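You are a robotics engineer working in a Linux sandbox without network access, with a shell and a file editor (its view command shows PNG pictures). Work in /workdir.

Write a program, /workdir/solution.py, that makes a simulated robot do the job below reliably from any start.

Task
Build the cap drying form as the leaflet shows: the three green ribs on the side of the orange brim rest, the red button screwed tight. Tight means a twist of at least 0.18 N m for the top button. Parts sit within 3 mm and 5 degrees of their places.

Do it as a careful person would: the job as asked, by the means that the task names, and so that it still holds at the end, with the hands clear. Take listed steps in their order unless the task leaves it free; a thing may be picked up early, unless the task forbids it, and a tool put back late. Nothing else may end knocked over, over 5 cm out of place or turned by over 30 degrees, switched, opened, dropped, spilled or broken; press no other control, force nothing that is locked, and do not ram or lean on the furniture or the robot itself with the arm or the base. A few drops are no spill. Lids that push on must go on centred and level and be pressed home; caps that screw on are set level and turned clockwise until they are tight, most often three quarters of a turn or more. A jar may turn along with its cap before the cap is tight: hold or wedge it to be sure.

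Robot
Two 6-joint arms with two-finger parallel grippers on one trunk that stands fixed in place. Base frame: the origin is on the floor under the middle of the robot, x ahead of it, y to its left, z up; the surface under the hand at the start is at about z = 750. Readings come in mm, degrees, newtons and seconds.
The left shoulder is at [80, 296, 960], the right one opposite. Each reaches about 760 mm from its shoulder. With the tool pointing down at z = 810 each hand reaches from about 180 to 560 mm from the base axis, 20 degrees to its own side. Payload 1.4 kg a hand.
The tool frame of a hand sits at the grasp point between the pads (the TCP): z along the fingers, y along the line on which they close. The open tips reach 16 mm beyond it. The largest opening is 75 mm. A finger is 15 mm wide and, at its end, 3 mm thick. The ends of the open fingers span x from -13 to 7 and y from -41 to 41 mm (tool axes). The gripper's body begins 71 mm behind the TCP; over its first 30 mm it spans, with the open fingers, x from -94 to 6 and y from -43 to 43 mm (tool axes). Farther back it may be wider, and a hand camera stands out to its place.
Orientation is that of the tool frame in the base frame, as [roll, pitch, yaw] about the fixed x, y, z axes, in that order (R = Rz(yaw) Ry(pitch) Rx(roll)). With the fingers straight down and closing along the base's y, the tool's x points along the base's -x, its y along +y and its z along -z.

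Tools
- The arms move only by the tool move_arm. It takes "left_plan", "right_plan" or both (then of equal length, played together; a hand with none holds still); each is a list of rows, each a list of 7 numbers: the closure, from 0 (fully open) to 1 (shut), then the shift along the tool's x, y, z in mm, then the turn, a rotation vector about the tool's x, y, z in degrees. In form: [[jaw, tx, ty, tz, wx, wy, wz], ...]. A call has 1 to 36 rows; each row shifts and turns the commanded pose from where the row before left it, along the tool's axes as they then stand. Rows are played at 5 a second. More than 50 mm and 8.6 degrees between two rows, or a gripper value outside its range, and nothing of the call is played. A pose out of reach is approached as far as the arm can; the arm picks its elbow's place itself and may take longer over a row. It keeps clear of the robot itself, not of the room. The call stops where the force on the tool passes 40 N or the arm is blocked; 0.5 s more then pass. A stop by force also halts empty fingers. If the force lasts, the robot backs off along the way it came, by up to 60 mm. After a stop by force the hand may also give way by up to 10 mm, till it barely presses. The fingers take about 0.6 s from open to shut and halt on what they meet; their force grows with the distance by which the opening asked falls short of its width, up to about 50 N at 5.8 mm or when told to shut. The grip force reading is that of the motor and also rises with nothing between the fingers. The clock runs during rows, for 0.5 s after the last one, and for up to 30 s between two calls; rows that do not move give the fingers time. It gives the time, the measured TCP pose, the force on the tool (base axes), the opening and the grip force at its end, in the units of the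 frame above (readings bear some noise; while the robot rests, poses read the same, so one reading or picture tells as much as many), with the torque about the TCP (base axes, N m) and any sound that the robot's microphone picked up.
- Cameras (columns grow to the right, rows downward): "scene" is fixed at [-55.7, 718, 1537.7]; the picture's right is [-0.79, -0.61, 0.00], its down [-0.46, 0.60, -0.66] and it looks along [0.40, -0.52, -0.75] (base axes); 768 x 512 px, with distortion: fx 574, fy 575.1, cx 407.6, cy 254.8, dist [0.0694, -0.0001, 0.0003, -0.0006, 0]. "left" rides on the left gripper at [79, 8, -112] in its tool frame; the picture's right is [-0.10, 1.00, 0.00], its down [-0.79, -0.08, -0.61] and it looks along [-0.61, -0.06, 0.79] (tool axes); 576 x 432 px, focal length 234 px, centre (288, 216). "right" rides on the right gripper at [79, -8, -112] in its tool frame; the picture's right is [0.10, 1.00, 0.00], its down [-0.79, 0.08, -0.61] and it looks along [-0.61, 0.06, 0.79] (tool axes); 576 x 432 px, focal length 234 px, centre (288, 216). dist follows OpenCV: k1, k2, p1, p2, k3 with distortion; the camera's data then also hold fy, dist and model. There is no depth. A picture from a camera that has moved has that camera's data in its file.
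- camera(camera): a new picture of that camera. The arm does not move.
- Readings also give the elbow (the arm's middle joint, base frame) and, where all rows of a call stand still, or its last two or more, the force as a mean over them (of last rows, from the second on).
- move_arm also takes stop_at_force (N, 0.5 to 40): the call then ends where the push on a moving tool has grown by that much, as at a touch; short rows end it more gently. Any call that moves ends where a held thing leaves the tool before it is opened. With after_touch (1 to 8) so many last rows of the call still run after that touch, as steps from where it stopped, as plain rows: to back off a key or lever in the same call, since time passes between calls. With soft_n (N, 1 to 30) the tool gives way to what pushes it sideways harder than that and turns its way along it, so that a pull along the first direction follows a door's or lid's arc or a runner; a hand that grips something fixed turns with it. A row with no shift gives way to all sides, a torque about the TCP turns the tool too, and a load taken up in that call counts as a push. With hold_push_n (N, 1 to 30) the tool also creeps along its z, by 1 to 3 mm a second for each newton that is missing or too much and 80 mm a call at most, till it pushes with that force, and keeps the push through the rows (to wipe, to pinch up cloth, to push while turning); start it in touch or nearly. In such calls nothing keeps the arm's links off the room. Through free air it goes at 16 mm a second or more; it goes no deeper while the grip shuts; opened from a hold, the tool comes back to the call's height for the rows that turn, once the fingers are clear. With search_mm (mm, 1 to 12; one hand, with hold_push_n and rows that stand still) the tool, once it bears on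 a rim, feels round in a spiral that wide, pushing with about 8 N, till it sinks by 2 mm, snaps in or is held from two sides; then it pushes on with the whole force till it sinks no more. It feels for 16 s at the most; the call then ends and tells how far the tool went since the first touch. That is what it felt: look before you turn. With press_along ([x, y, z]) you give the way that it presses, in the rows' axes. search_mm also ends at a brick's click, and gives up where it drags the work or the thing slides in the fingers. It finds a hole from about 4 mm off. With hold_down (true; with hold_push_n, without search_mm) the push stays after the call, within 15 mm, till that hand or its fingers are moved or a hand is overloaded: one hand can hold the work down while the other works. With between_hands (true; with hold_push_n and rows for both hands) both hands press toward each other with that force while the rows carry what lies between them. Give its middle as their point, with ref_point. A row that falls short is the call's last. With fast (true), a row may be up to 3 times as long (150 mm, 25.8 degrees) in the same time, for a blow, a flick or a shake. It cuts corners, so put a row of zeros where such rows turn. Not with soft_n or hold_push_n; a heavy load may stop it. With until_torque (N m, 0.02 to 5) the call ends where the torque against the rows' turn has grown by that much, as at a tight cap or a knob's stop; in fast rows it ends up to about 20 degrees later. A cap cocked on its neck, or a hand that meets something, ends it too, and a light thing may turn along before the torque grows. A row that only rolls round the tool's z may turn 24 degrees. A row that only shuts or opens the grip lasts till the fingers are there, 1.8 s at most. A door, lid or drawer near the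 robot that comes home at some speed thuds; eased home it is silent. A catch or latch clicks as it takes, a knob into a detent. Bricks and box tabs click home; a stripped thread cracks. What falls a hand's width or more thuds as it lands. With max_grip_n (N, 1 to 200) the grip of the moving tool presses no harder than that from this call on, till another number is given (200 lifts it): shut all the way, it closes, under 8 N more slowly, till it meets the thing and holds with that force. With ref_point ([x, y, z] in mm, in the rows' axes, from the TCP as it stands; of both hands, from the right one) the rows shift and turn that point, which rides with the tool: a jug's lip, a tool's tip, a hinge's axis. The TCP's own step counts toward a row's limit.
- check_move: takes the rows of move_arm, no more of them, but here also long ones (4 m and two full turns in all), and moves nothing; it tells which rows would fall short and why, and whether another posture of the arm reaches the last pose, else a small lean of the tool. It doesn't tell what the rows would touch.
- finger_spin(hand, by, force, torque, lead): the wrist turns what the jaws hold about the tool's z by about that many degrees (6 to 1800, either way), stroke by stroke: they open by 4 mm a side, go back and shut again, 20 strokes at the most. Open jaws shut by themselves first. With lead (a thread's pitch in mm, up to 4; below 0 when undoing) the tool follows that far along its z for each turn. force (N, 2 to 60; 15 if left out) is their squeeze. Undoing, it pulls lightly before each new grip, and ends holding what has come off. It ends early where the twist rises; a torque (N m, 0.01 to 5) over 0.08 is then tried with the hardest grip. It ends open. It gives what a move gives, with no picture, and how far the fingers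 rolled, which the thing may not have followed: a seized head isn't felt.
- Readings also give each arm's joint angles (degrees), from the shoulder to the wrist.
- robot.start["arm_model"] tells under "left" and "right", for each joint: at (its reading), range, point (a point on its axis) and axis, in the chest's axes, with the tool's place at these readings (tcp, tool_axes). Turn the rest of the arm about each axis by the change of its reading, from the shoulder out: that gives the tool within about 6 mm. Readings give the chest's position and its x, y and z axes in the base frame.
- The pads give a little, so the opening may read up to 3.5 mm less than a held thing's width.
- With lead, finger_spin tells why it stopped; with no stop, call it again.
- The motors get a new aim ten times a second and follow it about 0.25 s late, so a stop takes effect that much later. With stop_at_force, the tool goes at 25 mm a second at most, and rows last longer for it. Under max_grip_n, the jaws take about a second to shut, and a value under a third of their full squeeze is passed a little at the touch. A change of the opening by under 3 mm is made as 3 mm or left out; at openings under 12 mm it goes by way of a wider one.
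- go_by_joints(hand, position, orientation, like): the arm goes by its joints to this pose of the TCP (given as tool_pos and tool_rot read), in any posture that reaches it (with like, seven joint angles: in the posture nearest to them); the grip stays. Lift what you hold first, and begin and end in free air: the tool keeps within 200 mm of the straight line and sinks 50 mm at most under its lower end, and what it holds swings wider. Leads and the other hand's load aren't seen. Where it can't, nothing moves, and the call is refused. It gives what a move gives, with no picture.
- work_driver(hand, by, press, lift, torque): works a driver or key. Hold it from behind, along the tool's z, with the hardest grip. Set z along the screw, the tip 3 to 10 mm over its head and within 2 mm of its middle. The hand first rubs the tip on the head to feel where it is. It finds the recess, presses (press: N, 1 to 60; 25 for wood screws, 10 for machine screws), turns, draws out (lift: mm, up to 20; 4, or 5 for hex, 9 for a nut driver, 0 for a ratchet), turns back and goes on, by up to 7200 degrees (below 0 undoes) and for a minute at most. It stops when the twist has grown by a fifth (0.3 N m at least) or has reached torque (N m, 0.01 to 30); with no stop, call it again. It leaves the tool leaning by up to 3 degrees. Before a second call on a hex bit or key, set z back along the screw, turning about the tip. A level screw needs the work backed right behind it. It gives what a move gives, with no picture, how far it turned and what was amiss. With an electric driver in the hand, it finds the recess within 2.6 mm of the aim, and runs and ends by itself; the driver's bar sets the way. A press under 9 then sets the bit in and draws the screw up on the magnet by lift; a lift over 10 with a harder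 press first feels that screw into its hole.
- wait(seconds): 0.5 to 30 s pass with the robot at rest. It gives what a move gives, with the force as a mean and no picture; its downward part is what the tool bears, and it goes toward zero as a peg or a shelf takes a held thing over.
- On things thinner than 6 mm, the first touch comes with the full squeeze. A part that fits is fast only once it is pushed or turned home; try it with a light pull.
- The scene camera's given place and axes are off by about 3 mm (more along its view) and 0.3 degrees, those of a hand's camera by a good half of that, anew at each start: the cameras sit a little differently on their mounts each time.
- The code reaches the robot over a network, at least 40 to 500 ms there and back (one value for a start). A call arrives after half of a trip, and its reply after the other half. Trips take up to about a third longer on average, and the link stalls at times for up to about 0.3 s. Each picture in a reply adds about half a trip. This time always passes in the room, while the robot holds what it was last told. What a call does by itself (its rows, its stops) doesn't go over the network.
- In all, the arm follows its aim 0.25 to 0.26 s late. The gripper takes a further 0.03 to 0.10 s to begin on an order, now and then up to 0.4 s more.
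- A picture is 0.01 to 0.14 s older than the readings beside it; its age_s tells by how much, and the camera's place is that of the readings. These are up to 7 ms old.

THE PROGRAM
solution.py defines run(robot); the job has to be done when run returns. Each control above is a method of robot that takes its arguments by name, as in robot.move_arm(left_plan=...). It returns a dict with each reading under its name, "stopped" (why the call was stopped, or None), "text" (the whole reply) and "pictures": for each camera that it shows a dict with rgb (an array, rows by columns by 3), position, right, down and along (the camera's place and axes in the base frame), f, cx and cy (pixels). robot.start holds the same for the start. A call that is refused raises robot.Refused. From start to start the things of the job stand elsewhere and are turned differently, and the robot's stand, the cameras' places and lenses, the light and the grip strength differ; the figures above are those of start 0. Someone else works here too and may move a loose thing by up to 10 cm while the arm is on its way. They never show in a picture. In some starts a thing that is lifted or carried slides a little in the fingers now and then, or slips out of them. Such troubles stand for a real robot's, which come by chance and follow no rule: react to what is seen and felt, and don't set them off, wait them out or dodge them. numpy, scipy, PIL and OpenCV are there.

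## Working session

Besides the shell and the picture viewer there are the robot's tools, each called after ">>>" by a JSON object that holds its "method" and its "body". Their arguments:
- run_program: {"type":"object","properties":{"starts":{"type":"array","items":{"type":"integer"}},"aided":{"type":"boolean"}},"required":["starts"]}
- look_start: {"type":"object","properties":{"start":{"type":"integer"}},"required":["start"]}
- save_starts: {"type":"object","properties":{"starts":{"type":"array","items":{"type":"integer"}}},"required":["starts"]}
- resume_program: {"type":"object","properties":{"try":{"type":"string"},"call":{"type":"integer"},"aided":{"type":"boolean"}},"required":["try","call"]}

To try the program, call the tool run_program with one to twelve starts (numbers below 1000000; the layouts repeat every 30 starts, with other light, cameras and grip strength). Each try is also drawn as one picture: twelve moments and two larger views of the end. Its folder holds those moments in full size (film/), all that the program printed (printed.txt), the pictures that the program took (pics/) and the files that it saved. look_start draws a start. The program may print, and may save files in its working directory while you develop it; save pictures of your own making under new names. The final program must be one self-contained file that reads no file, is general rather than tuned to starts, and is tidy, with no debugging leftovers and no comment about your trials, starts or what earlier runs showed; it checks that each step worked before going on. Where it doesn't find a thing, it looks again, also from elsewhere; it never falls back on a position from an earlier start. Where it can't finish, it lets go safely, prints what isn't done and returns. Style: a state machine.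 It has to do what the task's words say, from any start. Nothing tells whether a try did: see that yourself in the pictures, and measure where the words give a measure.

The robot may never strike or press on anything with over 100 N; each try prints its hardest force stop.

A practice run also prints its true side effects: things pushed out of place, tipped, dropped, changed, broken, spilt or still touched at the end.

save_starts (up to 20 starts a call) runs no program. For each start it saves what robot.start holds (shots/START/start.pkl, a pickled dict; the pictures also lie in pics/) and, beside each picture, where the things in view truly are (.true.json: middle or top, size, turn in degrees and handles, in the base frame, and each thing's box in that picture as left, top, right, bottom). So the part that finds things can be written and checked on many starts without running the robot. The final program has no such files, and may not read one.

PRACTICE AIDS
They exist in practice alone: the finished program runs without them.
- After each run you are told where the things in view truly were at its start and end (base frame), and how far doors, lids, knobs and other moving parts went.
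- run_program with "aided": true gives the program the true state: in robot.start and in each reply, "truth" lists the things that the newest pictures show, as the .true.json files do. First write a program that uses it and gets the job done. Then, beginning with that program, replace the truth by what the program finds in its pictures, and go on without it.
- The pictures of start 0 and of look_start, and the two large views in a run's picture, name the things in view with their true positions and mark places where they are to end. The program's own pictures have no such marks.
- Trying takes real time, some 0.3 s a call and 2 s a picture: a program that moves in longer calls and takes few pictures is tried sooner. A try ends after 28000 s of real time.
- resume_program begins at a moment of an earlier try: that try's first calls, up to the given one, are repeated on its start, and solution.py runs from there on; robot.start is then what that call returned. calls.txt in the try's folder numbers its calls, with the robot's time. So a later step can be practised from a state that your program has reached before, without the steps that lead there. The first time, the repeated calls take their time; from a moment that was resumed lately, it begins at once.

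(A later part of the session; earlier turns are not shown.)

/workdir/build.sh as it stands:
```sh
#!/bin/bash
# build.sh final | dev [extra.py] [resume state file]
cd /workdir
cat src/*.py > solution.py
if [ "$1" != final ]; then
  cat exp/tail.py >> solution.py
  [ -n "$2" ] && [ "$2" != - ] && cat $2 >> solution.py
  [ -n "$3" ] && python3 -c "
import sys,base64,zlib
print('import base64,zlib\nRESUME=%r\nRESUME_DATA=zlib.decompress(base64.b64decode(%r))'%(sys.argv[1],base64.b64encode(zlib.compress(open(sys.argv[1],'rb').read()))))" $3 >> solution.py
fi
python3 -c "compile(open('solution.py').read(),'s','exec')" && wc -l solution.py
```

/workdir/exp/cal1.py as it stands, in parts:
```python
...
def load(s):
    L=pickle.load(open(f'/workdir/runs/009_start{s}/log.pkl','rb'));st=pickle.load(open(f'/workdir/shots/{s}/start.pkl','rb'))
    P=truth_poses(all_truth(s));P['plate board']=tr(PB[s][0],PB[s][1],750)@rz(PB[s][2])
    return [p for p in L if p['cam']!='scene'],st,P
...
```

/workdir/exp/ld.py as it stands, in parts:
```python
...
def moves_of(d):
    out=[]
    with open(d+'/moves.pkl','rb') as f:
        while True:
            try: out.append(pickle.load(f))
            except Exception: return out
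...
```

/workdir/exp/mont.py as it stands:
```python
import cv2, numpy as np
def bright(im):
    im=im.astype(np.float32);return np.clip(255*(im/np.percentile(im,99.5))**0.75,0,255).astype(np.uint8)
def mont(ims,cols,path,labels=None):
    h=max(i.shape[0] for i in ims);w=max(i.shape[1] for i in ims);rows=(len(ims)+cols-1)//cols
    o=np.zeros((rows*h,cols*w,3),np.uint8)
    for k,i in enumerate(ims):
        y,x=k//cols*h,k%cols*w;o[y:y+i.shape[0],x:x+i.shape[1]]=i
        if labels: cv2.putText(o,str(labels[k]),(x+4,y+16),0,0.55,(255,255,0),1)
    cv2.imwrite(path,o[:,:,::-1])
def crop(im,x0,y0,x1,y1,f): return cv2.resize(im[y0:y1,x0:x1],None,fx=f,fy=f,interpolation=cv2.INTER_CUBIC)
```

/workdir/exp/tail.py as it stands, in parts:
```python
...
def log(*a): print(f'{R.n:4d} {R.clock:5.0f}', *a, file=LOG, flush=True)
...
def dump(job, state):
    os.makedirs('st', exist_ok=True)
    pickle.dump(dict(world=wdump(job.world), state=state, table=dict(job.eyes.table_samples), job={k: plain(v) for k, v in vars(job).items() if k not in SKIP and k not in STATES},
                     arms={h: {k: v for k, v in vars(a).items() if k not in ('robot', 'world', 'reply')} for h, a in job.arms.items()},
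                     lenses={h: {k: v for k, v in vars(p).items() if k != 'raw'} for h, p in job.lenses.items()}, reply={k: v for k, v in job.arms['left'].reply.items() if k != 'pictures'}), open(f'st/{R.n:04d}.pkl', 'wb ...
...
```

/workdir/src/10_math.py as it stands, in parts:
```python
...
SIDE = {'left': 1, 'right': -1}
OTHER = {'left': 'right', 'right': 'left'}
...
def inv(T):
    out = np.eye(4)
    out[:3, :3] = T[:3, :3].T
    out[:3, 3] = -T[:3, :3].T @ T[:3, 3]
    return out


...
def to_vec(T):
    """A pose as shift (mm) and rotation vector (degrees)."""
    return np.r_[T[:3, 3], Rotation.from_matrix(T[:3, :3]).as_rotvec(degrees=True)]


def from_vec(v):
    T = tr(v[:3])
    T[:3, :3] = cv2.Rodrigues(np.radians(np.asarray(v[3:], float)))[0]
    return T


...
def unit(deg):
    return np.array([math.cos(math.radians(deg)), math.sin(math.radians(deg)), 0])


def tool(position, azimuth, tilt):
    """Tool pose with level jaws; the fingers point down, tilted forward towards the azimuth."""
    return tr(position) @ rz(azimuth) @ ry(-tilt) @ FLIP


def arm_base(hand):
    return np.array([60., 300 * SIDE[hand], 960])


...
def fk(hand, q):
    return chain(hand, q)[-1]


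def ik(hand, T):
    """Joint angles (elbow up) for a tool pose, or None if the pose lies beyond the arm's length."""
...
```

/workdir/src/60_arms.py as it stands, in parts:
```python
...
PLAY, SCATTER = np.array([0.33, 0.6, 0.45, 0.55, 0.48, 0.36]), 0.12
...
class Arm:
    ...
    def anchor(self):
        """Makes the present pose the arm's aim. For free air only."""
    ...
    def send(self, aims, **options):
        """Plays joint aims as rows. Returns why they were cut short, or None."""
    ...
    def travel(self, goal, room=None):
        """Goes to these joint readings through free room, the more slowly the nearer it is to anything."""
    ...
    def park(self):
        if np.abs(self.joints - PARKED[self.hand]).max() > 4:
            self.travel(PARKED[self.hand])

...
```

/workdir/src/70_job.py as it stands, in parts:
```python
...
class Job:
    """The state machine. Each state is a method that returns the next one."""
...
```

```bash
cd /workdir && grep -l "search_mm" runs/*/calls.txt; grep -c "search_mm" runs/*/solution.py; head -c 1500 runs/012_start7/calls.txt; for s in 0 7 8; do echo == $s; grep -E "STATE (insert|lower)|<insert|r insert|l insert" runs/012_start$s/log.txt | cut -c1-200 | sed -E 's/lag\[[^]]*\]//; s/ +/ /g' | tail -32; done
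```

```text
runs/004_start1/solution.py:0
runs/005_start1/solution.py:0
runs/006_start4/solution.py:0
runs/007_start1/solution.py:0
runs/007_start2/solution.py:0
runs/007_start3/solution.py:0
runs/007_start7/solution.py:0
runs/008_start1/solution.py:0
runs/008_start4/solution.py:0
runs/009_start1/solution.py:0
runs/009_start12/solution.py:0
runs/009_start22/solution.py:0
runs/009_start9/solution.py:0
runs/010_start0/solution.py:1
runs/010_start1/solution.py:1
runs/010_start13/solution.py:1
runs/010_start5/solution.py:1
runs/011_start0/solution.py:1
runs/011_start1/solution.py:1
runs/011_start13/solution.py:1
runs/012_start0/solution.py:1
runs/012_start12/solution.py:1
runs/012_start13/solution.py:1
runs/012_start5/solution.py:1
runs/012_start7/solution.py:1
runs/012_start8/solution.py:1
1 1.3 s move_arm
2 2.4 s go_by_joints
3 3.8 s move_arm
4 4.9 s go_by_joints
5 9.1 s move_arm
6 12.2 s move_arm
7 16.5 s move_arm
8 16.9 s camera
9 23.1 s move_arm
10 23.6 s camera
11 30.8 s move_arm
12 34.2 s move_arm
13 34.7 s camera
14 39.8 s move_arm
15 40.2 s camera
16 43.7 s move_arm
17 44.2 s camera
18 48.2 s move_arm
19 55.3 s move_arm
20 55.9 s camera
21 61.2 s move_arm
22 61.7 s camera
23 67.0 s move_arm
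24 70.1 s move_arm
25 70.6 s camera
26 74.7 s move_arm
27 81.2 s move_arm
28 81.6 s camera
29 85.8 s move_arm
30 86.3 s camera
31 91.4 s move_arm
32 93.0 s move_arm
33 98.3 s move_arm
34 98.8 s camera
35 102.8 s move_arm
36 103.3 s camera
37 105.6 s move_arm
38 106.0 s camera
39 108.1 s move_arm
40 108.6 s camera
41 110.1 s move_arm
42 112.1 s move_arm
43 118.3 s move_arm
44 119.5 s move_arm
45 120.0 s camera
46 121.8 s move_arm
47 124.3 s move_arm
48 124.7 s camera
49 127.8 s move_arm
50 135.2 s move_arm
51 135.6 s camera
52 137.7 s move_arm
53 138.2 s camera
54 140.0 s move_arm
55 140.4 s camera
56 141.9 s move_arm
57 142.3 s camera
58 144.4 s move_arm
59 146.4 s move_arm
60 152.0 s move_arm
61 152.5 s camera
62 159.9 s move_arm
63 160.3 s camera
64 162.4 s move_arm
65 162.9 s camera
66 163.7 s camera
67 165.3 s move_arm
68 165.7 s camera
69 166.4 s camera
70 168.8 s move_arm
71 169.3 s camera
72 170.1 s camera
73 171.7 s move_arm
74 172.2 s camera
75 172.9 s camera
76 174.5 s move_arm
77 174.9 s camera
78 175.7 s camera
79 177.8 s move_arm
80 179.8 s move_arm
81 1== 0
 63 134 === STATE insert sleeve left tilt54 lift74 slotNone cost12.3 cpu17
 64 137 l slide<insert n3 tcp[372. 261. 988.] F[ 0.5 -0.3 0.6] w26.1 rel[ -0.13 -0.48 184.75 0.19 -0.02 -0.09] 
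 64 137 === STATE lower sleeve left tilt54 lift74 slotNone cost12.3 cpu17
 106 207 === STATE insert brim left tilt48 lift45 slotNone cost10.9 cpu20
 107 210 l slide<insert n4 tcp[372. 261. 977.] F[-4.6 0.7 6. ] w29.0 rel[ 0.21 0.01 139.44 -0.07 0.14 -0.21] 
 108 213 l insert n12 tcp[372. 262. 972.] F[-1.1 -0.7 -1.5] w29.0 rel[ 0.45 1.38 134.03 0.1 -0.02 0.31] 
 108 213 === STATE lower brim left tilt48 lift45 slotNone cost10.9 cpu20
 147 279 === STATE insert collar left tilt54 lift23 slotNone cost9.0 cpu24
 148 282 l slide<insert n5 tcp[373. 261. 966.] F[-1. 0.4 1.5] w30.7 rel[ -0.43 0.49 110.91 -0. 0.15 0.11] 
 148 282 === STATE lower collar left tilt54 lift23 slotNone cost9.0 cpu24
 187 348 === STATE insert plate left tilt48 lift0 slotNone cost7.0 cpu28
 188 350 l slide<insert n4 tcp[372. 261. 981.] F[ 1.1 0.6 -1.4] w29.7 rel[-0.12 0.18 97.2 0.16 -0.09 -0.57] 
 188 350 === STATE lower plate left tilt48 lift0 slotNone cost7.0 cpu28
 218 408 === STATE insert green 3 left tilt10 lift0 slot1 cost7.3 cpu30
 219 410 l slide<insert n4 tcp[422. 295. 929.] F[0.9 0.5 0.4] w5.0 rel[-0.51 -0.39 4.86 -0.06 0.2 0.37] 
 219 410 === STATE lower green 3 left tilt10 lift0 slot1 cost7.3 cpu30
 249 461 === STATE insert green 2 left tilt10 lift0 slot0 cost7.3 cpu33
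 250 464 l slide<insert n4 tcp[434. 254. 930.] F[ 0.4 -0.8 1.2] w5.0 rel[ 0.74 -0.01 4.45 -0.12 -0.61 0.71] 
 250 464 === STATE lower green 2 left tilt10 lift0 slot0 cost7.3 cpu33
 280 518 === STATE insert green 1 left tilt10 lift0 slot7 cost7.4 cpu36
 281 521 l slide<insert n4 tcp[414. 217. 929.] F[ 0.3 -0.6 1.1] w5.0 rel[ 0.49 1.61 3.84 0.38 -0.04 -0.31] 
 281 521 === STATE lower green 1 left tilt10 lift0 slot7 cost7.4 cpu36
 312 580 === STATE insert yellow 4 right tilt40 lift0 slot5 cost14.8 cpu39
 313 583 r slide<insert n3 tcp[340. 229. 938.] F[1.1 2.6 4.6] w5.0 rel[-7.94 -1.67 12.29 -1.22 0.84 0.83] 
 314 586 r insert n12 tcp[337. 228. 938.] F[-0.6 -2.9 -0.3] w5.0 rel[-5.72 -1.2 12.74 -0.76 1.33 -0.08] 
 315 589 r insert n12 tcp[337. 227. 937.] F[-1.8 -3.7 1.1] w5.0 rel[-5.69 -0.92 11.79 -0.87 1.53 -0.13] 
 316 592 r insert n12 tcp[337. 227. 938.] F[-0.3 0.6 2.7] w5.0 rel[-5.84 -0.8 12.15 -0.91 1.37 -0.12] 
 317 596 r insert n12 tcp[337. 226. 938.] F[-1.7 -2.9 -0.1] w5.0 rel[-5.27 0.48 12.6 -0.83 1.59 -0.22] 
 318 599 r insert n12 tcp[338. 226. 938.] F[-1.7 -2.2 -0.1] w5.0 rel[-5.48 1.35 12.94 -0.59 1.51 -0.33] 
== 7
 162 327 r slide<insert n4 tcp[329. 81. 973.] F[0.2 0.4 0.2] w30.8 rel[ 0.97 -0.32 113.53 -0.39 -0.44 0.73] 
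 162 327 === STATE lower collar right tilt20 lift58 slotNone cost14.1 cpu28
 201 399 === STATE insert plate left tilt48 lift0 slotNone cost6.7 cpu32
 202 402 l slide<insert n5 tcp[329. 89. 982.] F[ 0.5 0.2 -1. ] w29.6 rel[-0.53 0.02 97.45 -0.43 -0.15 0.31] 
 202 402 === STATE lower plate left tilt48 lift0 slotNone cost6.7 cpu32
 236 477 === STATE insert green 3 right tilt20 lift0 slot3 cost13.2 cpu36
 237 480 r slide<insert n3 tcp[275. 80. 931.] F[-0.7 0.7 -1. ] w5.0 rel[ 0.21 -0.14 4.78 0.47 -0.25 0.61] 
 237 480 === STATE lower green 3 right tilt20 lift0 slot3 cost13.2 cpu36
 268 545 === STATE insert green 3 left tilt20 lift0 slot1 cost7.2 cpu40
 269 548 l slide<insert n4 tcp[326. 142. 931.] F[-0.2 0.1 1.6] w5.0 rel[-0.46 1.55 7.82 0.08 0.31 -0.16] 
 269 548 === STATE lower green 3 left tilt20 lift0 slot1 cost7.2 cpu40
 300 608 === STATE insert green 2 left tilt20 lift0 slot7 cost9.5 cpu42
 301 612 l slide<insert n4 tcp[391. 93. 931.] F[ 1. -0.2 5. ] w5.0 rel[ 0.35 -2.17 7.58 -0.32 -0.55 0.23] 
 302 615 l insert n12 tcp[392. 94. 931.] F[-1.8 1.2 1. ] w5.0 rel[ 0.86 -1.52 7.13 -0.55 -0.77 0.01] 
 303 618 l insert n12 tcp[392. 95. 927.] F[-0.3 0.6 0. ] w5.0 rel[ 0.08 -0.17 4.09 -0.22 0.17 0.03] 
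 303 618 === STATE lower green 2 left tilt20 lift0 slot7 cost9.5 cpu42
 331 678 === STATE insert green 1 left tilt20 lift0 slot0 cost9.2 cpu45
 332 681 l slide<insert n4 tcp[366. 129. 925.] F[ 0.4 -0.8 0.7] w5.0 rel[ 0.68 0.95 3.85 0.02 -0.4 -0.83] 
 332 681 === STATE lower green 1 left tilt20 lift0 slot0 cost9.2 cpu45
 363 739 === STATE insert yellow 4 right tilt20 lift0 slot3 cost13.8 cpu48
 364 742 r slide<insert n4 tcp[278. 80. 933.] F[ 0.4 1.3 -0.1] w5.0 rel[-0.24 -0.43 4.46 -0.01 0.12 0.09] 
 364 742 === STATE lower yellow 4 right tilt20 lift0 slot3 cost13.8 cpu48
 395 802 === STATE insert yellow 4 left tilt30 lift0 slot2 cost7.9 cpu51
 396 805 l slide<insert n3 tcp[291. 120. 929.] F[0.1 0.9 0.7] w5.0 rel[ 0.04 1.78 3.22 -0.04 -0.4 -0.69] 
 396 805 === STATE lower yellow 4 left tilt30 lift0 slot2 cost7.9 cpu51
 427 869 === STATE insert yellow 5 right tilt20 lift0 slot4 cost14.1 cpu54
 428 873 r slide<insert n4 tcp[301. 45. 940.] F[0.2 0.9 3.4] w5.0 rel[-2.63 1.86 8.65 0.01 0.46 -0.68] 
 429 876 r insert n12 tcp[301. 45. 940.] F[-0.5 -0.4 2.6] w5.0 rel[-2.99 1.1 9.04 -0.01 0.73 -0.11] 
 430 879 r insert n12 tcp[301. 44. 939.] F[-1.8 -2.1 0. ] w5.0 rel[-2.89 1.46 8.81 0.1 0.83 -0.02] 
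 431 883 r insert n12 tcp[301. 45. 939.] F[-0.7 0.1 2.5] w5.0 rel[-3.45 0.97 9.04 -0.05 1.01 0.1 ] 
 432 886 r insert n12 tcp[301. 44. 940.] F[-1.6 -0.7 2. ] w5.0 rel[-3.12 0.93 9.62 -0.23 1.15 0.11] 
 433 890 r insert n12 tcp[302. 44. 939.] F[-0.4 -1.5 2. ] w5.0 rel[-3.59 2.11 9.32 -0.12 1.22 0.07] 
== 8
 62 121 === STATE insert sleeve left tilt54 lift74 slotNone cost12.0 cpu17
 63 123 l slide<insert n3 tcp[359. 224. 986.] F[-1. 0.2 1.4] w25.9 rel[ 0.01 -1.03 185.24 -0.03 0.24 -0.19] 
 63 123 === STATE lower sleeve left tilt54 lift74 slotNone cost12.0 cpu17
 105 190 === STATE insert brim left tilt42 lift59 slotNone cost11.6 cpu20
 106 192 l slide<insert n3 tcp[360. 224. 972.] F[ 0.2 -0.1 1. ] w29.3 rel[ 0.23 -0.59 134.78 0.3 -0.08 0.11] 
 106 192 === STATE lower brim left tilt42 lift59 slotNone cost11.6 cpu20
 145 252 === STATE insert collar left tilt54 lift23 slotNone cost9.4 cpu24
 146 254 l slide<insert n5 tcp[361. 223. 970.] F[-0.7 1. 1.4] w30.7 rel[ -0.56 -1.24 115.12 -0.17 -0.6 -0.62] 
 146 254 === STATE lower collar left tilt54 lift23 slotNone cost9.4 cpu24
 185 310 === STATE insert plate left tilt48 lift0 slotNone cost6.8 cpu28
 186 312 l slide<insert n5 tcp[361. 224. 979.] F[-0.2 -0.6 -0.4] w29.5 rel[-0.37 -0.07 95.11 -0.91 0.05 0.18] 
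 186 312 === STATE lower plate left tilt48 lift0 slotNone cost6.8 cpu28
 221 375 === STATE insert green 3 right tilt40 lift0 slot5 cost13.6 cpu32
 222 377 r slide<insert n4 tcp[322. 201. 936.] F[1. 2. 4.9] w5.0 rel[-7.2 -2.38 11.88 -0.93 1.12 -0.06] 
 223 380 r insert n12 tcp[323. 200. 936.] F[-0.9 0.1 1.4] w5.0 rel[-7.35 -0.79 11.77 -0.69 1.26 -0.24] 
 224 384 r insert n12 tcp[321. 197. 936.] F[-0.4 -3.1 -0.6] w5.0 rel[-4.18 0.52 11.03 -0.58 0.89 -0.02] 
 225 387 r insert n12 tcp[321. 198. 936.] F[-0.3 -0.5 0.1] w5.0 rel[-4.55 -0.33 11.43 -0.93 1.01 -0.03] 
 226 390 r insert n12 tcp[322. 196. 936.] F[-0.4 -0.8 0.4] w5.0 rel[-4.27 1.81 11.53 -0.51 1.03 -0.09] 
 227 393 r insert n12 tcp[322. 197. 936.] F[-2.4 -2.7 -0.1] w5.0 rel[-5.73 0.5 11.61 -0.9 1.52 0.07] 
```

```bash
cd /workdir && export OMP_NUM_THREADS=1 OPENBLAS_NUM_THREADS=1 && cat > exp/j1.py <<'EOF'
exec(open('/workdir/exp/ld.py').read())
rows=[]
for d in sorted(glob.glob('/workdir/runs/012_*')):
    last={}
    for m in moves_of(d):
        h=m['hand']; p=last.get(h); last[h]=m
        if p is None or m['stop'] or p['stop']: continue
        if any(k in m['who']+p['who'] for k in('insert','lower','jaws','foot','release','pick','withdraw')): continue
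        a=m['aims']; ap=p['aims']
        for j in range(6):
            dq=m['q'][j]-m['q0'][j]; 
            # direction of the last aim motion
            def lastdir(mm):
                s=np.r_[mm['a0'][j],mm['aims'][:,j]]; d=np.diff(s); return d
            d1=lastdir(p); d2=lastdir(m)
            mono1=(d1>=-1e-6).all() or (d1<=1e-6).all(); mono2=(d2>=-1e-6).all() or (d2<=1e-6).all()
            rows.append((j,p['q'][j]-p['q0'][j],dq,m['a0'][j]-m['q0'][j],a[-1][j]-m['q'][j],a[-1][j]-m['a0'][j],mono1,mono2,np.abs(m['q']-m['q0']).max(),np.abs(p['q']-p['q0']).max()))
R=np.array(rows,float)
for j in range(6):
    r=R[(R[:,0]==j)&(R[:,6]>0)&(R[:,7]>0)&(R[:,8]<8)]
    out=f'J{j+1} '
    for nm,sel in(('same',(r[:,1]*r[:,5]>0)&(abs(r[:,1])>.1)&(abs(r[:,5])>.05)),('rev',(r[:,1]*r[:,2]<0)&(abs(r[:,1])>.1)&(abs(r[:,2])>.1)),('still',abs(r[:,5])<1e-6)):
        x=r[sel]; s=np.sign(x[:,5]) if nm!='still' else np.sign(x[:,3])
        v=(x[:,4]-x[:,3])*s
        out+=f'| {nm} n{len(x)} mean {v.mean():.2f} sd {v.std():.2f} '
    print(out)
for j in range(6):
    r=R[(R[:,0]==j)&(R[:,6]>0)&(R[:,7]>0)&(R[:,8]<8)]
    x=r[(r[:,1]*r[:,5]>0)&(abs(r[:,1])>.1)&(abs(r[:,5])>.05)]
    x=x[np.argsort(abs(x[:,5]))]
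    print(j+1,' '.join(f'{abs(a[5]):.2f}>{a[2]*np.sign(a[5]):.2f}({abs(a[1]):.1f})' for a in x[::max(1,len(x)//16)]))
EOF
python3 exp/j1.py
```

```text
J1 | same n6 mean 0.09 sd 0.22 | rev n18 mean 0.27 sd 0.18 | still n65 mean -0.05 sd 0.11 
J2 | same n7 mean -0.08 sd 0.20 | rev n32 mean 0.94 sd 0.28 | still n12 mean -0.07 sd 0.10 
J3 | same n18 mean 0.20 sd 0.29 | rev n12 mean 0.67 sd 0.43 | still n59 mean -0.11 sd 0.15 
J4 | same n6 mean 0.17 sd 0.07 | rev n10 mean 0.86 sd 0.40 | still n34 mean -0.15 sd 0.20 
J5 | same n7 mean 0.23 sd 0.12 | rev n28 mean 0.75 sd 0.26 | still n31 mean -0.11 sd 0.14 
J6 | same n14 mean 0.11 sd 0.21 | rev n26 mean 0.60 sd 0.18 | still n22 mean -0.08 sd 0.10 
1 0.10>0.09(25.8) 0.40>0.27(0.3) 0.46>0.80(21.9) 0.48>0.32(14.6) 0.74>0.47(0.1) 0.96>0.63(31.8)
2 0.08>0.29(47.4) 0.09>0.44(1.4) 0.10>-0.02(0.9) 0.16>0.51(1.7) 0.32>0.34(0.4) 0.42>0.29(0.2) 0.53>0.43(2.0)
3 0.57>0.40(1.0) 1.83>1.47(54.3) 2.28>1.76(13.0) 2.61>3.28(65.9) 3.12>3.04(4.1) 3.14>3.16(26.7) 3.45>2.97(33.2) 4.22>4.08(0.3) 4.23>3.90(0.4) 4.31>4.28(0.1) 4.31>4.14(0.2) 4.52>4.30(0.2) 4.53>4.37(0.3) 4.58>4.36(0.2) 4.61>4.41(0.1) 4.67>4.59(0.2) 4.74>4.56(0.1) 7.68>6.84(34.5)
4 0.10>0.03(3.6) 0.31>0.11(4.5) 0.35>0.22(5.1) 4.56>4.41(0.2) 4.58>4.36(0.4) 4.83>4.56(0.3)
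5 0.26>0.12(0.3) 0.42>0.11(0.5) 0.43>0.06(0.2) 0.48>0.48(0.8) 0.50>0.30(0.2) 0.61>0.23(0.5) 1.01>0.78(0.5)
6 0.07>0.10(0.4) 0.13>0.16(11.9) 0.24>0.28(54.5) 0.28>0.30(0.1) 0.29>0.22(0.2) 0.30>-0.00(0.3) 0.31>0.45(0.8) 0.40>-0.01(0.6) 0.50>0.28(0.7) 0.50>0.42(0.2) 0.58>0.32(0.2) 0.64>0.70(0.3) 0.70>0.79(0.1) 1.04>0.43(1.5)
```

```bash
cd /workdir && cat > exp/x2.py <<'EOF'
def begin2(self):
    Job.begin0(self)
    rng=np.random.default_rng(1); out=[]
    for hand,T in (('right',tool([400,120,1040],45,50)),('right',tool([330,-150,1020],25,20)),('left',tool([480,120,1030],-20,40))):
        arm=self.arms[hand]; self.arms[OTHER[hand]].park()
        q=ik(hand,T); arm.travel(q); base=q+arm.bias
        for name,env,hold in (('none',[],1),('1.0',[1]*6+[.8,.6,.4,.2],1),('1.5',[1.5]*6+[1.3,1.1,.9,.7,.5],1),('2.2',[2.2]*4+[2,1.8,1.6,1.4,1.2,1,.8,.6],1),('3',list(np.linspace(3,.6,16)),1),('s1.5',list(np.linspace(1.5,.5,8)),2)):
            Q=[]
            for k in range(6):
                if k%2==0: s=rng.choice([-1,1],6)
                else: s=-s
                aims=[base+s*1.6]*3+[base]
                for i,a in enumerate(env): aims+=[base+a*PLAY*(-1)**i]*hold
                arm.send(aims+[base]); Q.append(arm.joints-base)
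            Q=np.array(Q); P=np.array([fk(hand,base+x)[:3,3] for x in Q])
            log('RES',hand,name,'mean',Q.mean(0),'sd',Q.std(0),'tcp sd',P.std(0))
Job.begin0=Job.begin; Job.begin=begin2
EOF
./build.sh dev exp/x2.py
```

```text
2044 solution.py
```

>>> {"method": "run_program", "body": {"starts": [0,7], "aided": true}}

```text
start 0: the program ran to its end; ended at 483 s after 118 calls; force stops 0; side effects: none; picture: runs/013_start0/film.png
truly, at the start (base frame, mm): form foot middle [432.0, 265.0, 864.0], turned 105.0 degrees; long sleeve middle [529.0, 4.0, 783.0], turned -164.0 degrees; brim rest middle [319.0, 512.0, 775.0], turned 179.0 degrees; short collar middle [564.0, 65.0, 766.0], turned -89.0 degrees; band plate middle [488.0, 508.0, 776.0], turned -91.0 degrees; crown disc middle [476.0, 112.0, 763.0], turned -1.0 degrees; green rib middle [279.0, 85.0, 811.0], turned -89.0 degrees; green rib middle [324.0, 86.0, 811.0], turned -89.0 degrees; green rib middle [369.0, 86.0, 811.0], turned -89.0 degrees; yellow rib middle [414.0, 87.0, 811.0], turned -89.0 degrees; yellow rib middle [281.0, -15.0, 811.0], turned -89.0 degrees; yellow rib middle [326.0, -14.0, 811.0], turned -89.0 degrees; yellow rib middle [371.0, -14.0, 811.0], turned -89.0 degrees; yellow rib middle [416.0, -13.0, 811.0], turned -89.0 degrees; top button middle [471.0, -49.0, 767.0], turned 110.0 degrees; rib board middle [422.0, 36.0, 760.0], turned -89.0 degrees
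truly, at the end (base frame, mm): form foot middle [432.0, 265.0, 864.0], turned 105.0 degrees; long sleeve middle [529.0, 4.0, 783.0], turned -164.0 degrees; brim rest middle [319.0, 512.0, 775.0], turned 179.0 degrees; short collar middle [564.0, 65.0, 766.0], turned -89.0 degrees; band plate middle [488.0, 508.0, 776.0], turned -91.0 degrees; crown disc middle [476.0, 112.0, 763.0], turned -1.0 degrees; green rib middle [279.0, 85.0, 811.0], turned -89.0 degrees; green rib middle [324.0, 86.0, 811.0], turned -89.0 degrees; green rib middle [369.0, 86.0, 811.0], turned -89.0 degrees; yellow rib middle [414.0, 87.0, 811.0], turned -89.0 degrees; yellow rib middle [281.0, -15.0, 811.0], turned -89.0 degrees; yellow rib middle [326.0, -14.0, 811.0], turned -89.0 degrees; yellow rib middle [371.0, -14.0, 811.0], turned -89.0 degrees; yellow rib middle [416.0, -13.0, 811.0], turned -89.0 degrees; top button middle [471.0, -49.0, 767.0], turned 110.0 degrees; rib board middle [422.0, 36.0, 760.0], turned -89.0 degrees
end at call 118 clock 482.6 cpu 2

start 7: the program ran to its end; ended at 497 s after 118 calls; force stops 0; side effects: none; picture: runs/013_start7/film.png
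truly, at the start (base frame, mm): form foot middle [479.0, 74.0, 864.0], turned 160.0 degrees; long sleeve middle [520.0, -92.0, 783.0], turned -147.0 degrees; brim rest middle [379.0, 310.0, 775.0], turned -176.0 degrees; short collar middle [504.0, -245.0, 766.0], turned 89.0 degrees; band plate middle [548.0, 319.0, 776.0], turned -86.0 degrees; crown disc middle [527.0, -178.0, 763.0], turned 25.0 degrees; green rib middle [318.0, -119.0, 811.0], turned -90.0 degrees; green rib middle [363.0, -119.0, 811.0], turned -90.0 degrees; green rib middle [408.0, -119.0, 811.0], turned -90.0 degrees; yellow rib middle [453.0, -119.0, 811.0], turned -90.0 degrees; yellow rib middle [318.0, -219.0, 811.0], turned -90.0 degrees; yellow rib middle [363.0, -219.0, 811.0], turned -90.0 degrees; yellow rib middle [408.0, -219.0, 811.0], turned -90.0 degrees; yellow rib middle [453.0, -219.0, 811.0], turned -90.0 degrees; top button middle [617.0, -106.0, 767.0], turned -164.0 degrees; rib board middle [460.0, -170.0, 760.0], turned -90.0 degrees
truly, at the end (base frame, mm): form foot middle [479.0, 74.0, 864.0], turned 160.0 degrees; long sleeve middle [520.0, -92.0, 783.0], turned -147.0 degrees; brim rest middle [379.0, 310.0, 775.0], turned -176.0 degrees; short collar middle [504.0, -245.0, 766.0], turned 89.0 degrees; band plate middle [548.0, 319.0, 776.0], turned -86.0 degrees; crown disc middle [527.0, -178.0, 763.0], turned 25.0 degrees; green rib middle [318.0, -119.0, 811.0], turned -90.0 degrees; green rib middle [363.0, -119.0, 811.0], turned -90.0 degrees; green rib middle [408.0, -119.0, 811.0], turned -90.0 degrees; yellow rib middle [453.0, -119.0, 811.0], turned -90.0 degrees; yellow rib middle [318.0, -219.0, 811.0], turned -90.0 degrees; yellow rib middle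 [363.0, -219.0, 811.0], turned -90.0 degrees; yellow rib middle [408.0, -219.0, 811.0], turned -90.0 degrees; yellow rib middle [453.0, -219.0, 811.0], turned -90.0 degrees; top button middle [617.0, -106.0, 767.0], turned -164.0 degrees; plate board middle [479.0, 315.0, 754.0], turned -86.0 degrees
end at call 118 clock 497.2 cpu 2
```

```bash
cd /workdir; grep -h RES runs/013_start0/log.txt runs/013_start7/log.txt | sed -E 's/ +/ /g' | cut -d' ' -f5-; grep -h TEXT runs/013*/log.txt | head -5 | cut -c1-200
```

```text
right none mean [-0.09 0.03 0.29 -0.08 -0.08 -0.06] sd [0.38 0.56 0.54 0.59 0.33 0.35] tcp sd [3.14 3.58 5.6 ]
right 1.0 mean [-0.02 0.03 0.33 -0. 0.02 0.02] sd [0.1 0.26 0.28 0.2 0.07 0.05] tcp sd [0.91 0.85 2.89]
right 1.5 mean [-0.07 -0.09 0.44 0.04 0. -0.06] sd [0.04 0.15 0.13 0.16 0.06 0.06] tcp sd [0.46 0.49 1.34]
right 2.2 mean [-0.08 0.03 0.17 0.1 -0.02 -0.07] sd [0.07 0.1 0.12 0.15 0.08 0.1 ] tcp sd [0.98 0.5 0.84]
right 3 mean [-0.08 0.2 -0.17 0.28 -0.01 -0.13] sd [0.07 0.09 0.28 0.21 0.07 0.09] tcp sd [0.81 0.46 1.96]
right s1.5 mean [-0.08 0.2 -0.34 0.41 0.04 -0.22] sd [0.04 0.29 0.12 0.14 0.04 0.09] tcp sd [0.59 0.45 2.98]
right none mean [-0.08 0.2 -0.28 0.44 0.06 -0.08] sd [0.32 0.68 0.47 0.51 0.37 0.31] tcp sd [2.89 1.06 5.44]
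right 1.0 mean [-0.01 0.1 -0.31 0.5 0.22 -0.02] sd [0.13 0.15 0.16 0.12 0.08 0.06] tcp sd [0.43 0.88 0.89]
right 1.5 mean [-0.03 0.03 -0.21 0.4 0.17 -0.1 ] sd [0.09 0.1 0.14 0.16 0.06 0.08] tcp sd [0.32 0.66 0.3 ]
right 2.2 mean [-0.12 0.12 -0.18 0.24 0.29 -0.1 ] sd [0.08 0.1 0.05 0.09 0.1 0.07] tcp sd [0.51 0.47 0.33]
right 3 mean [-0.26 0.31 -0.4 0.27 0.14 -0.28] sd [0.09 0.1 0.11 0.06 0.06 0.07] tcp sd [0.3 0.43 0.5 ]
right s1.5 mean [-0.32 0.4 -0.43 0.24 0.06 -0.29] sd [0.06 0.1 0.07 0.11 0.12 0.09] tcp sd [0.37 0.56 0.4 ]
left none mean [-0.02 0.04 -0.03 0.15 -0.02 -0.02] sd [0.36 0.73 0.5 0.48 0.48 0.38] tcp sd [1.49 4.21 5.12]
left 1.0 mean [ 0. 0.2 -0.16 0.08 0.07 0.04] sd [0.12 0.28 0.13 0.07 0.11 0.08] tcp sd [0.56 1.17 2.25]
left 1.5 mean [ 0.11 0.42 -0.37 0.21 0.08 0.06] sd [0.11 0.13 0.2 0.13 0.1 0.04] tcp sd [0.31 0.79 0.77]
left 2.2 mean [ 0.01 0.51 -0.68 0.37 0.13 0.11] sd [0.1 0.13 0.06 0.08 0.1 0.1 ] tcp sd [0.33 0.63 1.07]
left 3 mean [ 0.04 0.93 -1.22 0.44 0.03 -0.02] sd [0.08 0.11 0.17 0.16 0.13 0.07] tcp sd [0.81 0.62 1.16]
left s1.5 mean [ 0.12 0.99 -1.2 0.37 0.13 0.07] sd [0.07 0.23 0.15 0.09 0.03 0.07] tcp sd [0.87 0.58 1.09]
right none mean [ 0.03 0.33 -0.3 0.21 0.03 0.05] sd [0.38 0.64 0.84 0.41 0.38 0.37] tcp sd [3.5 3.69 5.57]
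right 1.0 mean [ 0.08 -0.07 0.28 -0.09 0.09 0.09] sd [0.08 0.26 0.34 0.13 0.17 0.11] tcp sd [0.92 1.13 3.03]
right 1.5 mean [ 0.05 -0.22 0.28 0.21 0.08 0.08] sd [0.09 0.18 0.27 0.23 0.11 0.11] tcp sd [0.5 0.67 2.41]
right 2.2 mean [ 0.18 -0.22 0.23 0.61 0.22 0.18] sd [0.11 0.11 0.32 0.27 0.16 0.15] tcp sd [0.72 0.38 1.43]
right 3 mean [ 0.22 -0.33 0.38 0.49 0.22 0.18] sd [0.13 0.15 0.33 0.23 0.19 0.14] tcp sd [0.7 0.98 1.24]
right s1.5 mean [ 0.27 -0.32 0.25 0.52 0.08 0.21] sd [0.1 0.25 0.23 0.12 0.09 0.07] tcp sd [0.61 0.79 1.49]
right none mean [ 0.33 -0.47 0.14 0.67 0.05 0.31] sd [0.28 0.81 0.67 0.41 0.54 0.39] tcp sd [3.05 1.1 6.71]
right 1.0 mean [ 0.36 -0.54 0.3 0.64 0.03 0.37] sd [0.07 0.22 0.23 0.14 0.23 0.1 ] tcp sd [0.8 0.79 1.19]
right 1.5 mean [ 0.36 -0.81 0.73 0.42 0.07 0.31] sd [0.07 0.11 0.29 0.11 0.07 0.06] tcp sd [0.62 0.51 0.91]
right 2.2 mean [ 0.41 -0.95 0.92 0.3 0.08 0.46] sd [0.13 0.18 0.17 0.11 0.17 0.16] tcp sd [0.6 0.13 0.91]
right 3 mean [ 0.45 -0.76 0.59 0.67 0.15 0.47] sd [0.07 0.12 0.18 0.13 0.07 0.05] tcp sd [0.44 0.33 0.36]
right s1.5 mean [ 0.48 -0.53 0.37 0.82 0.18 0.44] sd [0.1 0.1 0.12 0.11 0.09 0.07] tcp sd [0.6 0.23 0.48]
left none mean [ 0.1 0.17 0.13 -0.18 0.13 0.16] sd [0.27 0.81 0.36 0.38 0.44 0.33] tcp sd [1.4 3.11 5.81]
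left 1.0 mean [-0.02 0.27 -0.15 -0.03 0.01 0.02] sd [0.08 0.26 0.17 0.13 0.2 0.14] tcp sd [0.58 0.92 1.98]
left 1.5 mean [-0.08 0.36 -0.13 -0.03 -0.14 -0.15] sd [0.1 0.22 0.13 0.08 0.07 0.12] tcp sd [0.71 0.72 1.14]
left 2.2 mean [-0.25 0.09 -0.09 -0.04 -0.29 -0.3 ] sd [0.11 0.18 0.2 0.14 0.11 0.13] tcp sd [0.79 0.88 1.03]
left 3 mean [-0.34 0. 0.28 -0.08 -0.43 -0.35] sd [0.11 0.2 0.33 0.24 0.13 0.09] tcp sd [0.95 0.61 2.36]
left s1.5 mean [-0.27 0.06 0.38 -0.42 -0.43 -0.25] sd [0.09 0.22 0.17 0.14 0.08 0.06] tcp sd [0.43 0.64 1.69]
   2     2   TEXT go_by_joints None 
   4     5   TEXT go_by_joints None 
   2     2   TEXT go_by_joints None 
   4     5   TEXT go_by_joints None 
```

```bash
cd /workdir && export OMP_NUM_THREADS=1 OPENBLAS_NUM_THREADS=1 && cat > exp/j2.py <<'EOF'
exec(open('/workdir/exp/ld.py').read())
for d in ('runs/013_start0','runs/013_start7'):
  M=[m for m in moves_of(d) if m['hand']=='left' and 'begin2' in m['who'] and 'travel' not in m['who'] and 'park' not in m['who']][-36:]
  h='left'
  def rows_of(m):
    rows=[m['a0']]
    for aim in m['aims']:
        last=rows[-1]; step=to_vec(inv(fk(h,last))@fk(h,aim)); n=int(max(np.linalg.norm(step[:3])/46,np.linalg.norm(step[3:])/8))+1
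        rows+=[last+(aim-last)*k/n for k in range(1,n+1)]
    P=[fk(h,q) for q in rows]; return [to_vec(inv(A)@B) for A,B in zip(P,P[1:])]
  T0=fk(h,M[0]['a0']); hyp={k:T0.copy() for k in((.1,.1),(.01,.01),(1,.1))}
  for i,m in enumerate(M):
    for (a,b) in hyp:
        for r in rows_of(m): hyp[a,b]=hyp[a,b]@from_vec(np.r_[np.round(r[:3]/a)*a,np.round(r[3:]/b)*b])
    if i>=6 and i%2: 
        q=(m['q']+M[i-1]['q'])/2
        print(i,to_vec(inv(fk(h,m['aims'][-1]))@fk(h,q)).round(1),*[to_vec(inv(fk(h,m['aims'][-1]))@T).round(1) for T in list(hyp.values())[:1]])
EOF
python3 exp/j2.py
cat > exp/j3.py <<'EOF'
exec(open('/workdir/exp/ld.py').read())
for d in ('runs/012_start7','runs/012_start0'):
  for h in SIDE:
    for m in moves_of(d):
        if m['hand']==h and 'park' in m['who']: print(h[0],m['n'],(m['aims'][-1]-m['q']).round(1), (fk(h,m['aims'][-1])[:3,3]-fk(h,m['q'])[:3,3]).round(0))
EOF
python3 exp/j3.py
```

```text
7 [ 0.7  0.   0.5 -0.1  0.2  0. ] [-0.4 -0.1  0.4  0.   0.2  0.1]
9 [-0.2  0.3  1.1 -0.1  0.1 -0. ] [-0.6 -0.1  0.5  0.   0.4  0.3]
11 [-0.4 -0.   0.8 -0.   0.1 -0.1] [-0.9 -0.2  0.7  0.   0.6  0.5]
13 [ 0.5 -1.   1.9  0.   0.2  0. ] [-0.9 -0.2  0.4  0.   0.6  0.5]
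15 [-0.5 -0.9  1.3 -0.1  0.2  0.1] [-1.  -0.2  0.1  0.   0.6  0.5]
17 [ 0.4 -0.4  1.5 -0.   0.3  0. ] [-1.2 -0.3 -0.2  0.   0.6  0.5]
19 [-1.2 -0.4  0.6 -0.1  0.1 -0.1] [-1.6 -0.1 -0.1 -0.2  0.2  0.7]
21 [-0.9  0.1  1.3 -0.1  0.2 -0. ] [-2.   0.2  0.1 -0.4 -0.2  0.9]
23 [-0.6  0.7  1.6 -0.2  0.3 -0.1] [-2.3  0.3  0.3 -0.5 -0.6  1.1]
25 [-2.2  0.2  2.  -0.1  0.2 -0.1] [-2.8  0.2  0.9 -0.4 -0.6  1.3]
27 [-2.3 -1.   2.7  0.1  0.2  0.1] [-3.3  0.1  1.3 -0.2 -0.6  1.5]
29 [-3.1 -0.6  2.1 -0.   0.1  0.1] [-3.7 -0.   1.9  0.  -0.6  1.7]
31 [-2.2 -0.5  3.5 -0.1  0.2  0. ] [-3.3 -0.5  1.7  0.  -0.8  1.7]
33 [-1.9 -1.   2.8 -0.   0.3  0. ] [-2.9 -0.9  1.6  0.  -1.   1.7]
35 [-3.2 -1.1  2.2 -0.1 -0.   0. ] [-2.5 -1.3  1.4  0.1 -1.2  1.7]
7 [ 0.2  0.1  1.2 -0.1  0.1  0. ] [-0.5  0.1  0.3 -0.   0.1  0.2]
9 [-0.5  0.8  1.5 -0.1  0.1 -0.2] [-0.8  0.1  0.5 -0.   0.3  0.4]
11 [ 0.1 -0.6  1.5  0.1  0.1  0. ] [-1.2  0.   0.6 -0.   0.5  0.6]
13 [ 0.2 -0.6  2.4  0.1  0.2  0.1] [-1.   0.5  0.2 -0.   0.5  0.6]
15 [1.1 0.4 2.4 0.  0.3 0.1] [-1.   0.9 -0.1 -0.   0.5  0.6]
17 [0.1 0.9 1.3 0.1 0.1 0.1] [-0.8  1.3 -0.5  0.   0.5  0.6]
19 [-1.3  1.1 -0.2  0.1 -0.3  0.1] [-0.8  1.4 -0.8  0.   0.3  0.8]
21 [-0.8  1.   1.2  0.1  0.   0. ] [-0.8  1.6 -1.1  0.   0.1  1. ]
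23 [0.6 2.  0.3 0.2 0.1 0.2] [-0.8  1.8 -1.3  0.  -0.1  1.2]
25 [ 1.   1.6 -0.2  0.2  0.2  0.2] [-0.5  2.  -0.9  0.  -0.1  1.4]
27 [-0.   1.8 -0.3  0.2 -0.1  0.1] [-0.3  2.1 -0.4  0.  -0.1  1.5]
29 [3.5 2.  3.3 0.3 0.5 0. ] [ 0.1  2.3  0.1  0.  -0.1  1.7]
31 [ 0.9  1.9  1.8  0.2 -0.   0. ] [ 0.3  2.  -0.1  0.  -0.3  1.7]
33 [1.2 0.6 2.2 0.3 0.1 0.1] [ 0.3  1.5 -0.2  0.  -0.5  1.7]
35 [0.9 0.7 1.7 0.3 0.  0. ] [ 0.4  1.2 -0.4  0.  -0.7  1.7]
l 5 [-0.7 -0.7  0.6 -0.7 -0.7 -0.4] [-0.  1.  0.]
l 18 [-0.3 -0.4  0.3  0.8 -0.6 -0.2] [-4. -3. -2.]
l 26 [-0.3 -0.6  0.5  0.5 -0.8 -0.2] [-3. -3. -1.]
l 130 [-0.6  0.1 -0.7  0.8  0.2  0.1] [-3.  2.  2.]
l 167 [-0.2  0.1 -0.7  0.9  0.7  0.6] [-3.  1.  2.]
l 212 [-0.1 -0.  -1.   1.  -0.4 -0. ] [-1. -2.  5.]
l 240 [-0.   0.3 -1.   1.1  0.7  0.5] [-2.  1.  3.]
l 338 [-0.3 -0.6  0.   0.1 -0.6 -0.3] [-1. -1.  2.]
l 367 [ 0.1  0.2 -0.9  1.1  0.8  0.9] [-2.  0.  3.]
l 403 [ 0.5 -0.8 -0.4  0.7 -0.   0.5] [-1. -4.  5.]
r 6 [-0.5 -0.9  1.  -0.7 -0.2 -0.5] [-2. -1. -1.]
r 11 [-0.5 -0.7  1.  -0.6  0.1 -0.2] [-3. -1. -2.]
r 23 [-0.8 -0.4  0.5  0.5  0.6 -0.6] [-6. -2. -2.]
r 31 [-0.3 -0.9  1.  -0.7  0.3 -0.2] [-2. -1. -1.]
r 86 [-0.3 -0.6 -0.9  0.7  0.7  0.4] [-3. -1.  6.]
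r 126 [-0.7 -0.1 -0.6  0.9 -0.7 -0.3] [-2.  0.  3.]
r 171 [-0.7 -0.4  0.4 -0.1 -0.1  0.4] [-2. -1. -0.]
r 208 [-0.3 -0.6  0.6 -0.5  0.6  0.3] [-2. -2. -0.]
r 244 [-0.3 -0.8  0.8 -0.5 -0.5 -0.3] [-1.  1. -1.]
r 272 [-0.7  0.   0.1  0.8 -0.6 -0.4] [-3.  1. -1.]
r 307 [-0.6 -0.  -1.1  1.   0.4  0.2] [-3. -2.  5.]
r 371 [-0.  -0.3  0.3 -0.6 -0.4 -0.2] [1. 0. 0.]
r 399 [ 0.3 -0.3 -1.1  0.8  1.   0.9] [-1. -0.  6.]
l 5 [-0.6 -0.2  0.3 -0.8 -0.6 -0.4] [1. 2. 0.]
l 18 [-0.2 -0.7  0.6 -0.6 -0.3 -0.2] [-0.  0.  0.]
l 288 [-0.9 -0.2  0.9 -0.1  0.3  0. ] [-5.  2. -4.]
r 6 [ 0.1 -0.5  0.5 -0.8 -0.1  0.1] [1. 0. 0.]
r 11 [-0.4 -0.2  0.4 -0.7 -0.3 -0.3] [ 1. -2. -0.]
r 21 [-0.2 -0.6  0.7 -0.8 -0.3 -0.2] [ 0. -0. -0.]
r 72 [-0.2 -0.2  0.2  0.9  0.6  0.4] [-5.  1. -2.]
r 114 [-0.1 -0.2  0.3  0.6  0.4  0.5] [-3.  1. -2.]
r 154 [-0.3 -0.2  0.1  0.9  0.4  0.5] [-4.  1. -1.]
r 195 [ 0.1 -0.4  0.3  0.7  0.4  0.5] [-3.  2. -1.]
r 253 [ 0.  -0.3  0.4  0.5  0.6  0.6] [-4.  1. -2.]
r 284 [-0.3 -0.5 -0.4  0.7 -0.5 -0.1] [-2.  2.  3.]
```

```bash
cd /workdir && cat > exp/x3.py <<'EOF'
def begin2(self):
    arm=self.arms['left']; arm.send([arm.joints-[0,12,0,0,0,0]]); arm.anchor()
    self.arms['right'].send([self.arms['right'].joints-[0,12,0,0,0,0]]); self.arms['right'].anchor()
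    for a in self.arms.values(): a.park()
    out=[]
    for az,sw in ((0,0),(-45,0),(-70,0),(0,40),(-45,-40),(-45,40),(40,0)):
      for tilt in (0,20,40,54,65):
        for z in (800,880,960,1040):
            P=[fk('left',arm.aim),tool([400,300,1000],0,40)]+[tool(arm_base('left')*[1,1,0]+r*unit(az)+[0,0,z],az+sw,tilt) for r in range(390,120,-10)]
            plan=[[0]+to_vec(inv(A)@B).tolist() for A,B in zip(P,P[1:])]
            try: t=self.robot._r.check_move(left_plan=plan)['text']
            except Exception as e: t='REF '+str(e)
            out.append((az,sw,tilt,z,t))
    pickle.dump(out,open('chk.pkl','wb'))
Job.begin=begin2
EOF
./build.sh dev exp/x3.py
```

```text
2042 solution.py
```

>>> {"method": "run_program", "body": {"starts": [0], "aided": true}}

```text
start 0: the program ran to its end; ended at 59 s after 146 calls; force stops 0; side effects: none; picture: runs/014_start0/film.png
truly, at the start (base frame, mm): form foot middle [432.0, 265.0, 864.0], turned 105.0 degrees; long sleeve middle [529.0, 4.0, 783.0], turned -164.0 degrees; brim rest middle [319.0, 512.0, 775.0], turned 179.0 degrees; short collar middle [564.0, 65.0, 766.0], turned -89.0 degrees; band plate middle [488.0, 508.0, 776.0], turned -91.0 degrees; crown disc middle [476.0, 112.0, 763.0], turned -1.0 degrees; green rib middle [279.0, 85.0, 811.0], turned -89.0 degrees; green rib middle [324.0, 86.0, 811.0], turned -89.0 degrees; green rib middle [369.0, 86.0, 811.0], turned -89.0 degrees; yellow rib middle [414.0, 87.0, 811.0], turned -89.0 degrees; yellow rib middle [281.0, -15.0, 811.0], turned -89.0 degrees; yellow rib middle [326.0, -14.0, 811.0], turned -89.0 degrees; yellow rib middle [371.0, -14.0, 811.0], turned -89.0 degrees; yellow rib middle [416.0, -13.0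, 811.0], turned -89.0 degrees; top button middle [471.0, -49.0, 767.0], turned 110.0 degrees; rib board middle [422.0, 36.0, 760.0], turned -89.0 degrees
truly, at the end (base frame, mm): form foot middle [432.0, 265.0, 864.0], turned 105.0 degrees; long sleeve middle [529.0, 4.0, 783.0], turned -164.0 degrees; brim rest middle [319.0, 512.0, 775.0], turned 179.0 degrees; band plate middle [488.0, 508.0, 776.0], turned -91.0 degrees; crown disc middle [476.0, 112.0, 763.0], turned -1.0 degrees; green rib middle [279.0, 85.0, 811.0], turned -89.0 degrees; green rib middle [324.0, 86.0, 811.0], turned -89.0 degrees; green rib middle [369.0, 86.0, 811.0], turned -89.0 degrees; yellow rib middle [414.0, 87.0, 811.0], turned -89.0 degrees; yellow rib middle [281.0, -15.0, 811.0], turned -89.0 degrees; yellow rib middle [326.0, -14.0, 811.0], turned -89.0 degrees; yellow rib middle [371.0, -14.0, 811.0], turned -89.0 degrees; yellow rib middle [416.0, -13.0, 811.0], turned -89.0 degrees; top button middle [471.0, -49.0, 767.0], turned 110.0 degrees; plate board middle [419.0, 509.0, 754.0], turned -91.0 degrees; lint roller middle [515.0, -408.0, 776.0], turned 82.0 degrees
end at call 6 clock 11.1 cpu 1
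```

```bash
cd /workdir && python3 -c "
import pickle
o=pickle.load(open('runs/014_start0/chk.pkl','rb'))
for x in o[12:16]+o[2:4]: print(x[:4],x[4][:700])
"
```

```text
(0, 0, 54, 800) left hand would fall short: row 15, 16, 17, 18, 19, 20, 21, 22, 23, 24, 25, 26, 27, 28 (row 15: joint 3 at its end (1 is at the shoulder); short by 10.0 mm and 0.0 degrees; no clear posture reaches the last pose from here)
(0, 0, 54, 880) left hand would fall short: row 21, 22, 23, 24, 25, 26, 27, 28 (row 21: the arm would meet the robot's body; short by 4.0 mm and 0.0 degrees; no clear posture reaches the last pose from here)
(0, 0, 54, 960) left hand would fall short: row 19, 20, 21, 22, 23, 24, 25, 26, 27, 28 (row 19: the arm would meet the robot's body; short by 11.0 mm and 0.0 degrees; no clear posture reaches the last pose from here)
(0, 0, 54, 1040) every row is in reach
(0, 0, 0, 960) every row is in reach
(0, 0, 0, 1040) left hand would fall short: row 2, 3, 4, 5, 6, 7, 8, 9, 10, 11, 12, 13, 14, 15, 16, 17, 18, 19, 20, 21, 22, 23, 24, 25, 26, 27, 28 (row 2: joint 4 at its end (1 is at the shoulder); short by 14.0 mm and 8.0 degrees; no clear posture reaches the last pose from here; it does with the tool turned by [0.0, -15.0, 0.0] degrees about the base axes)
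```

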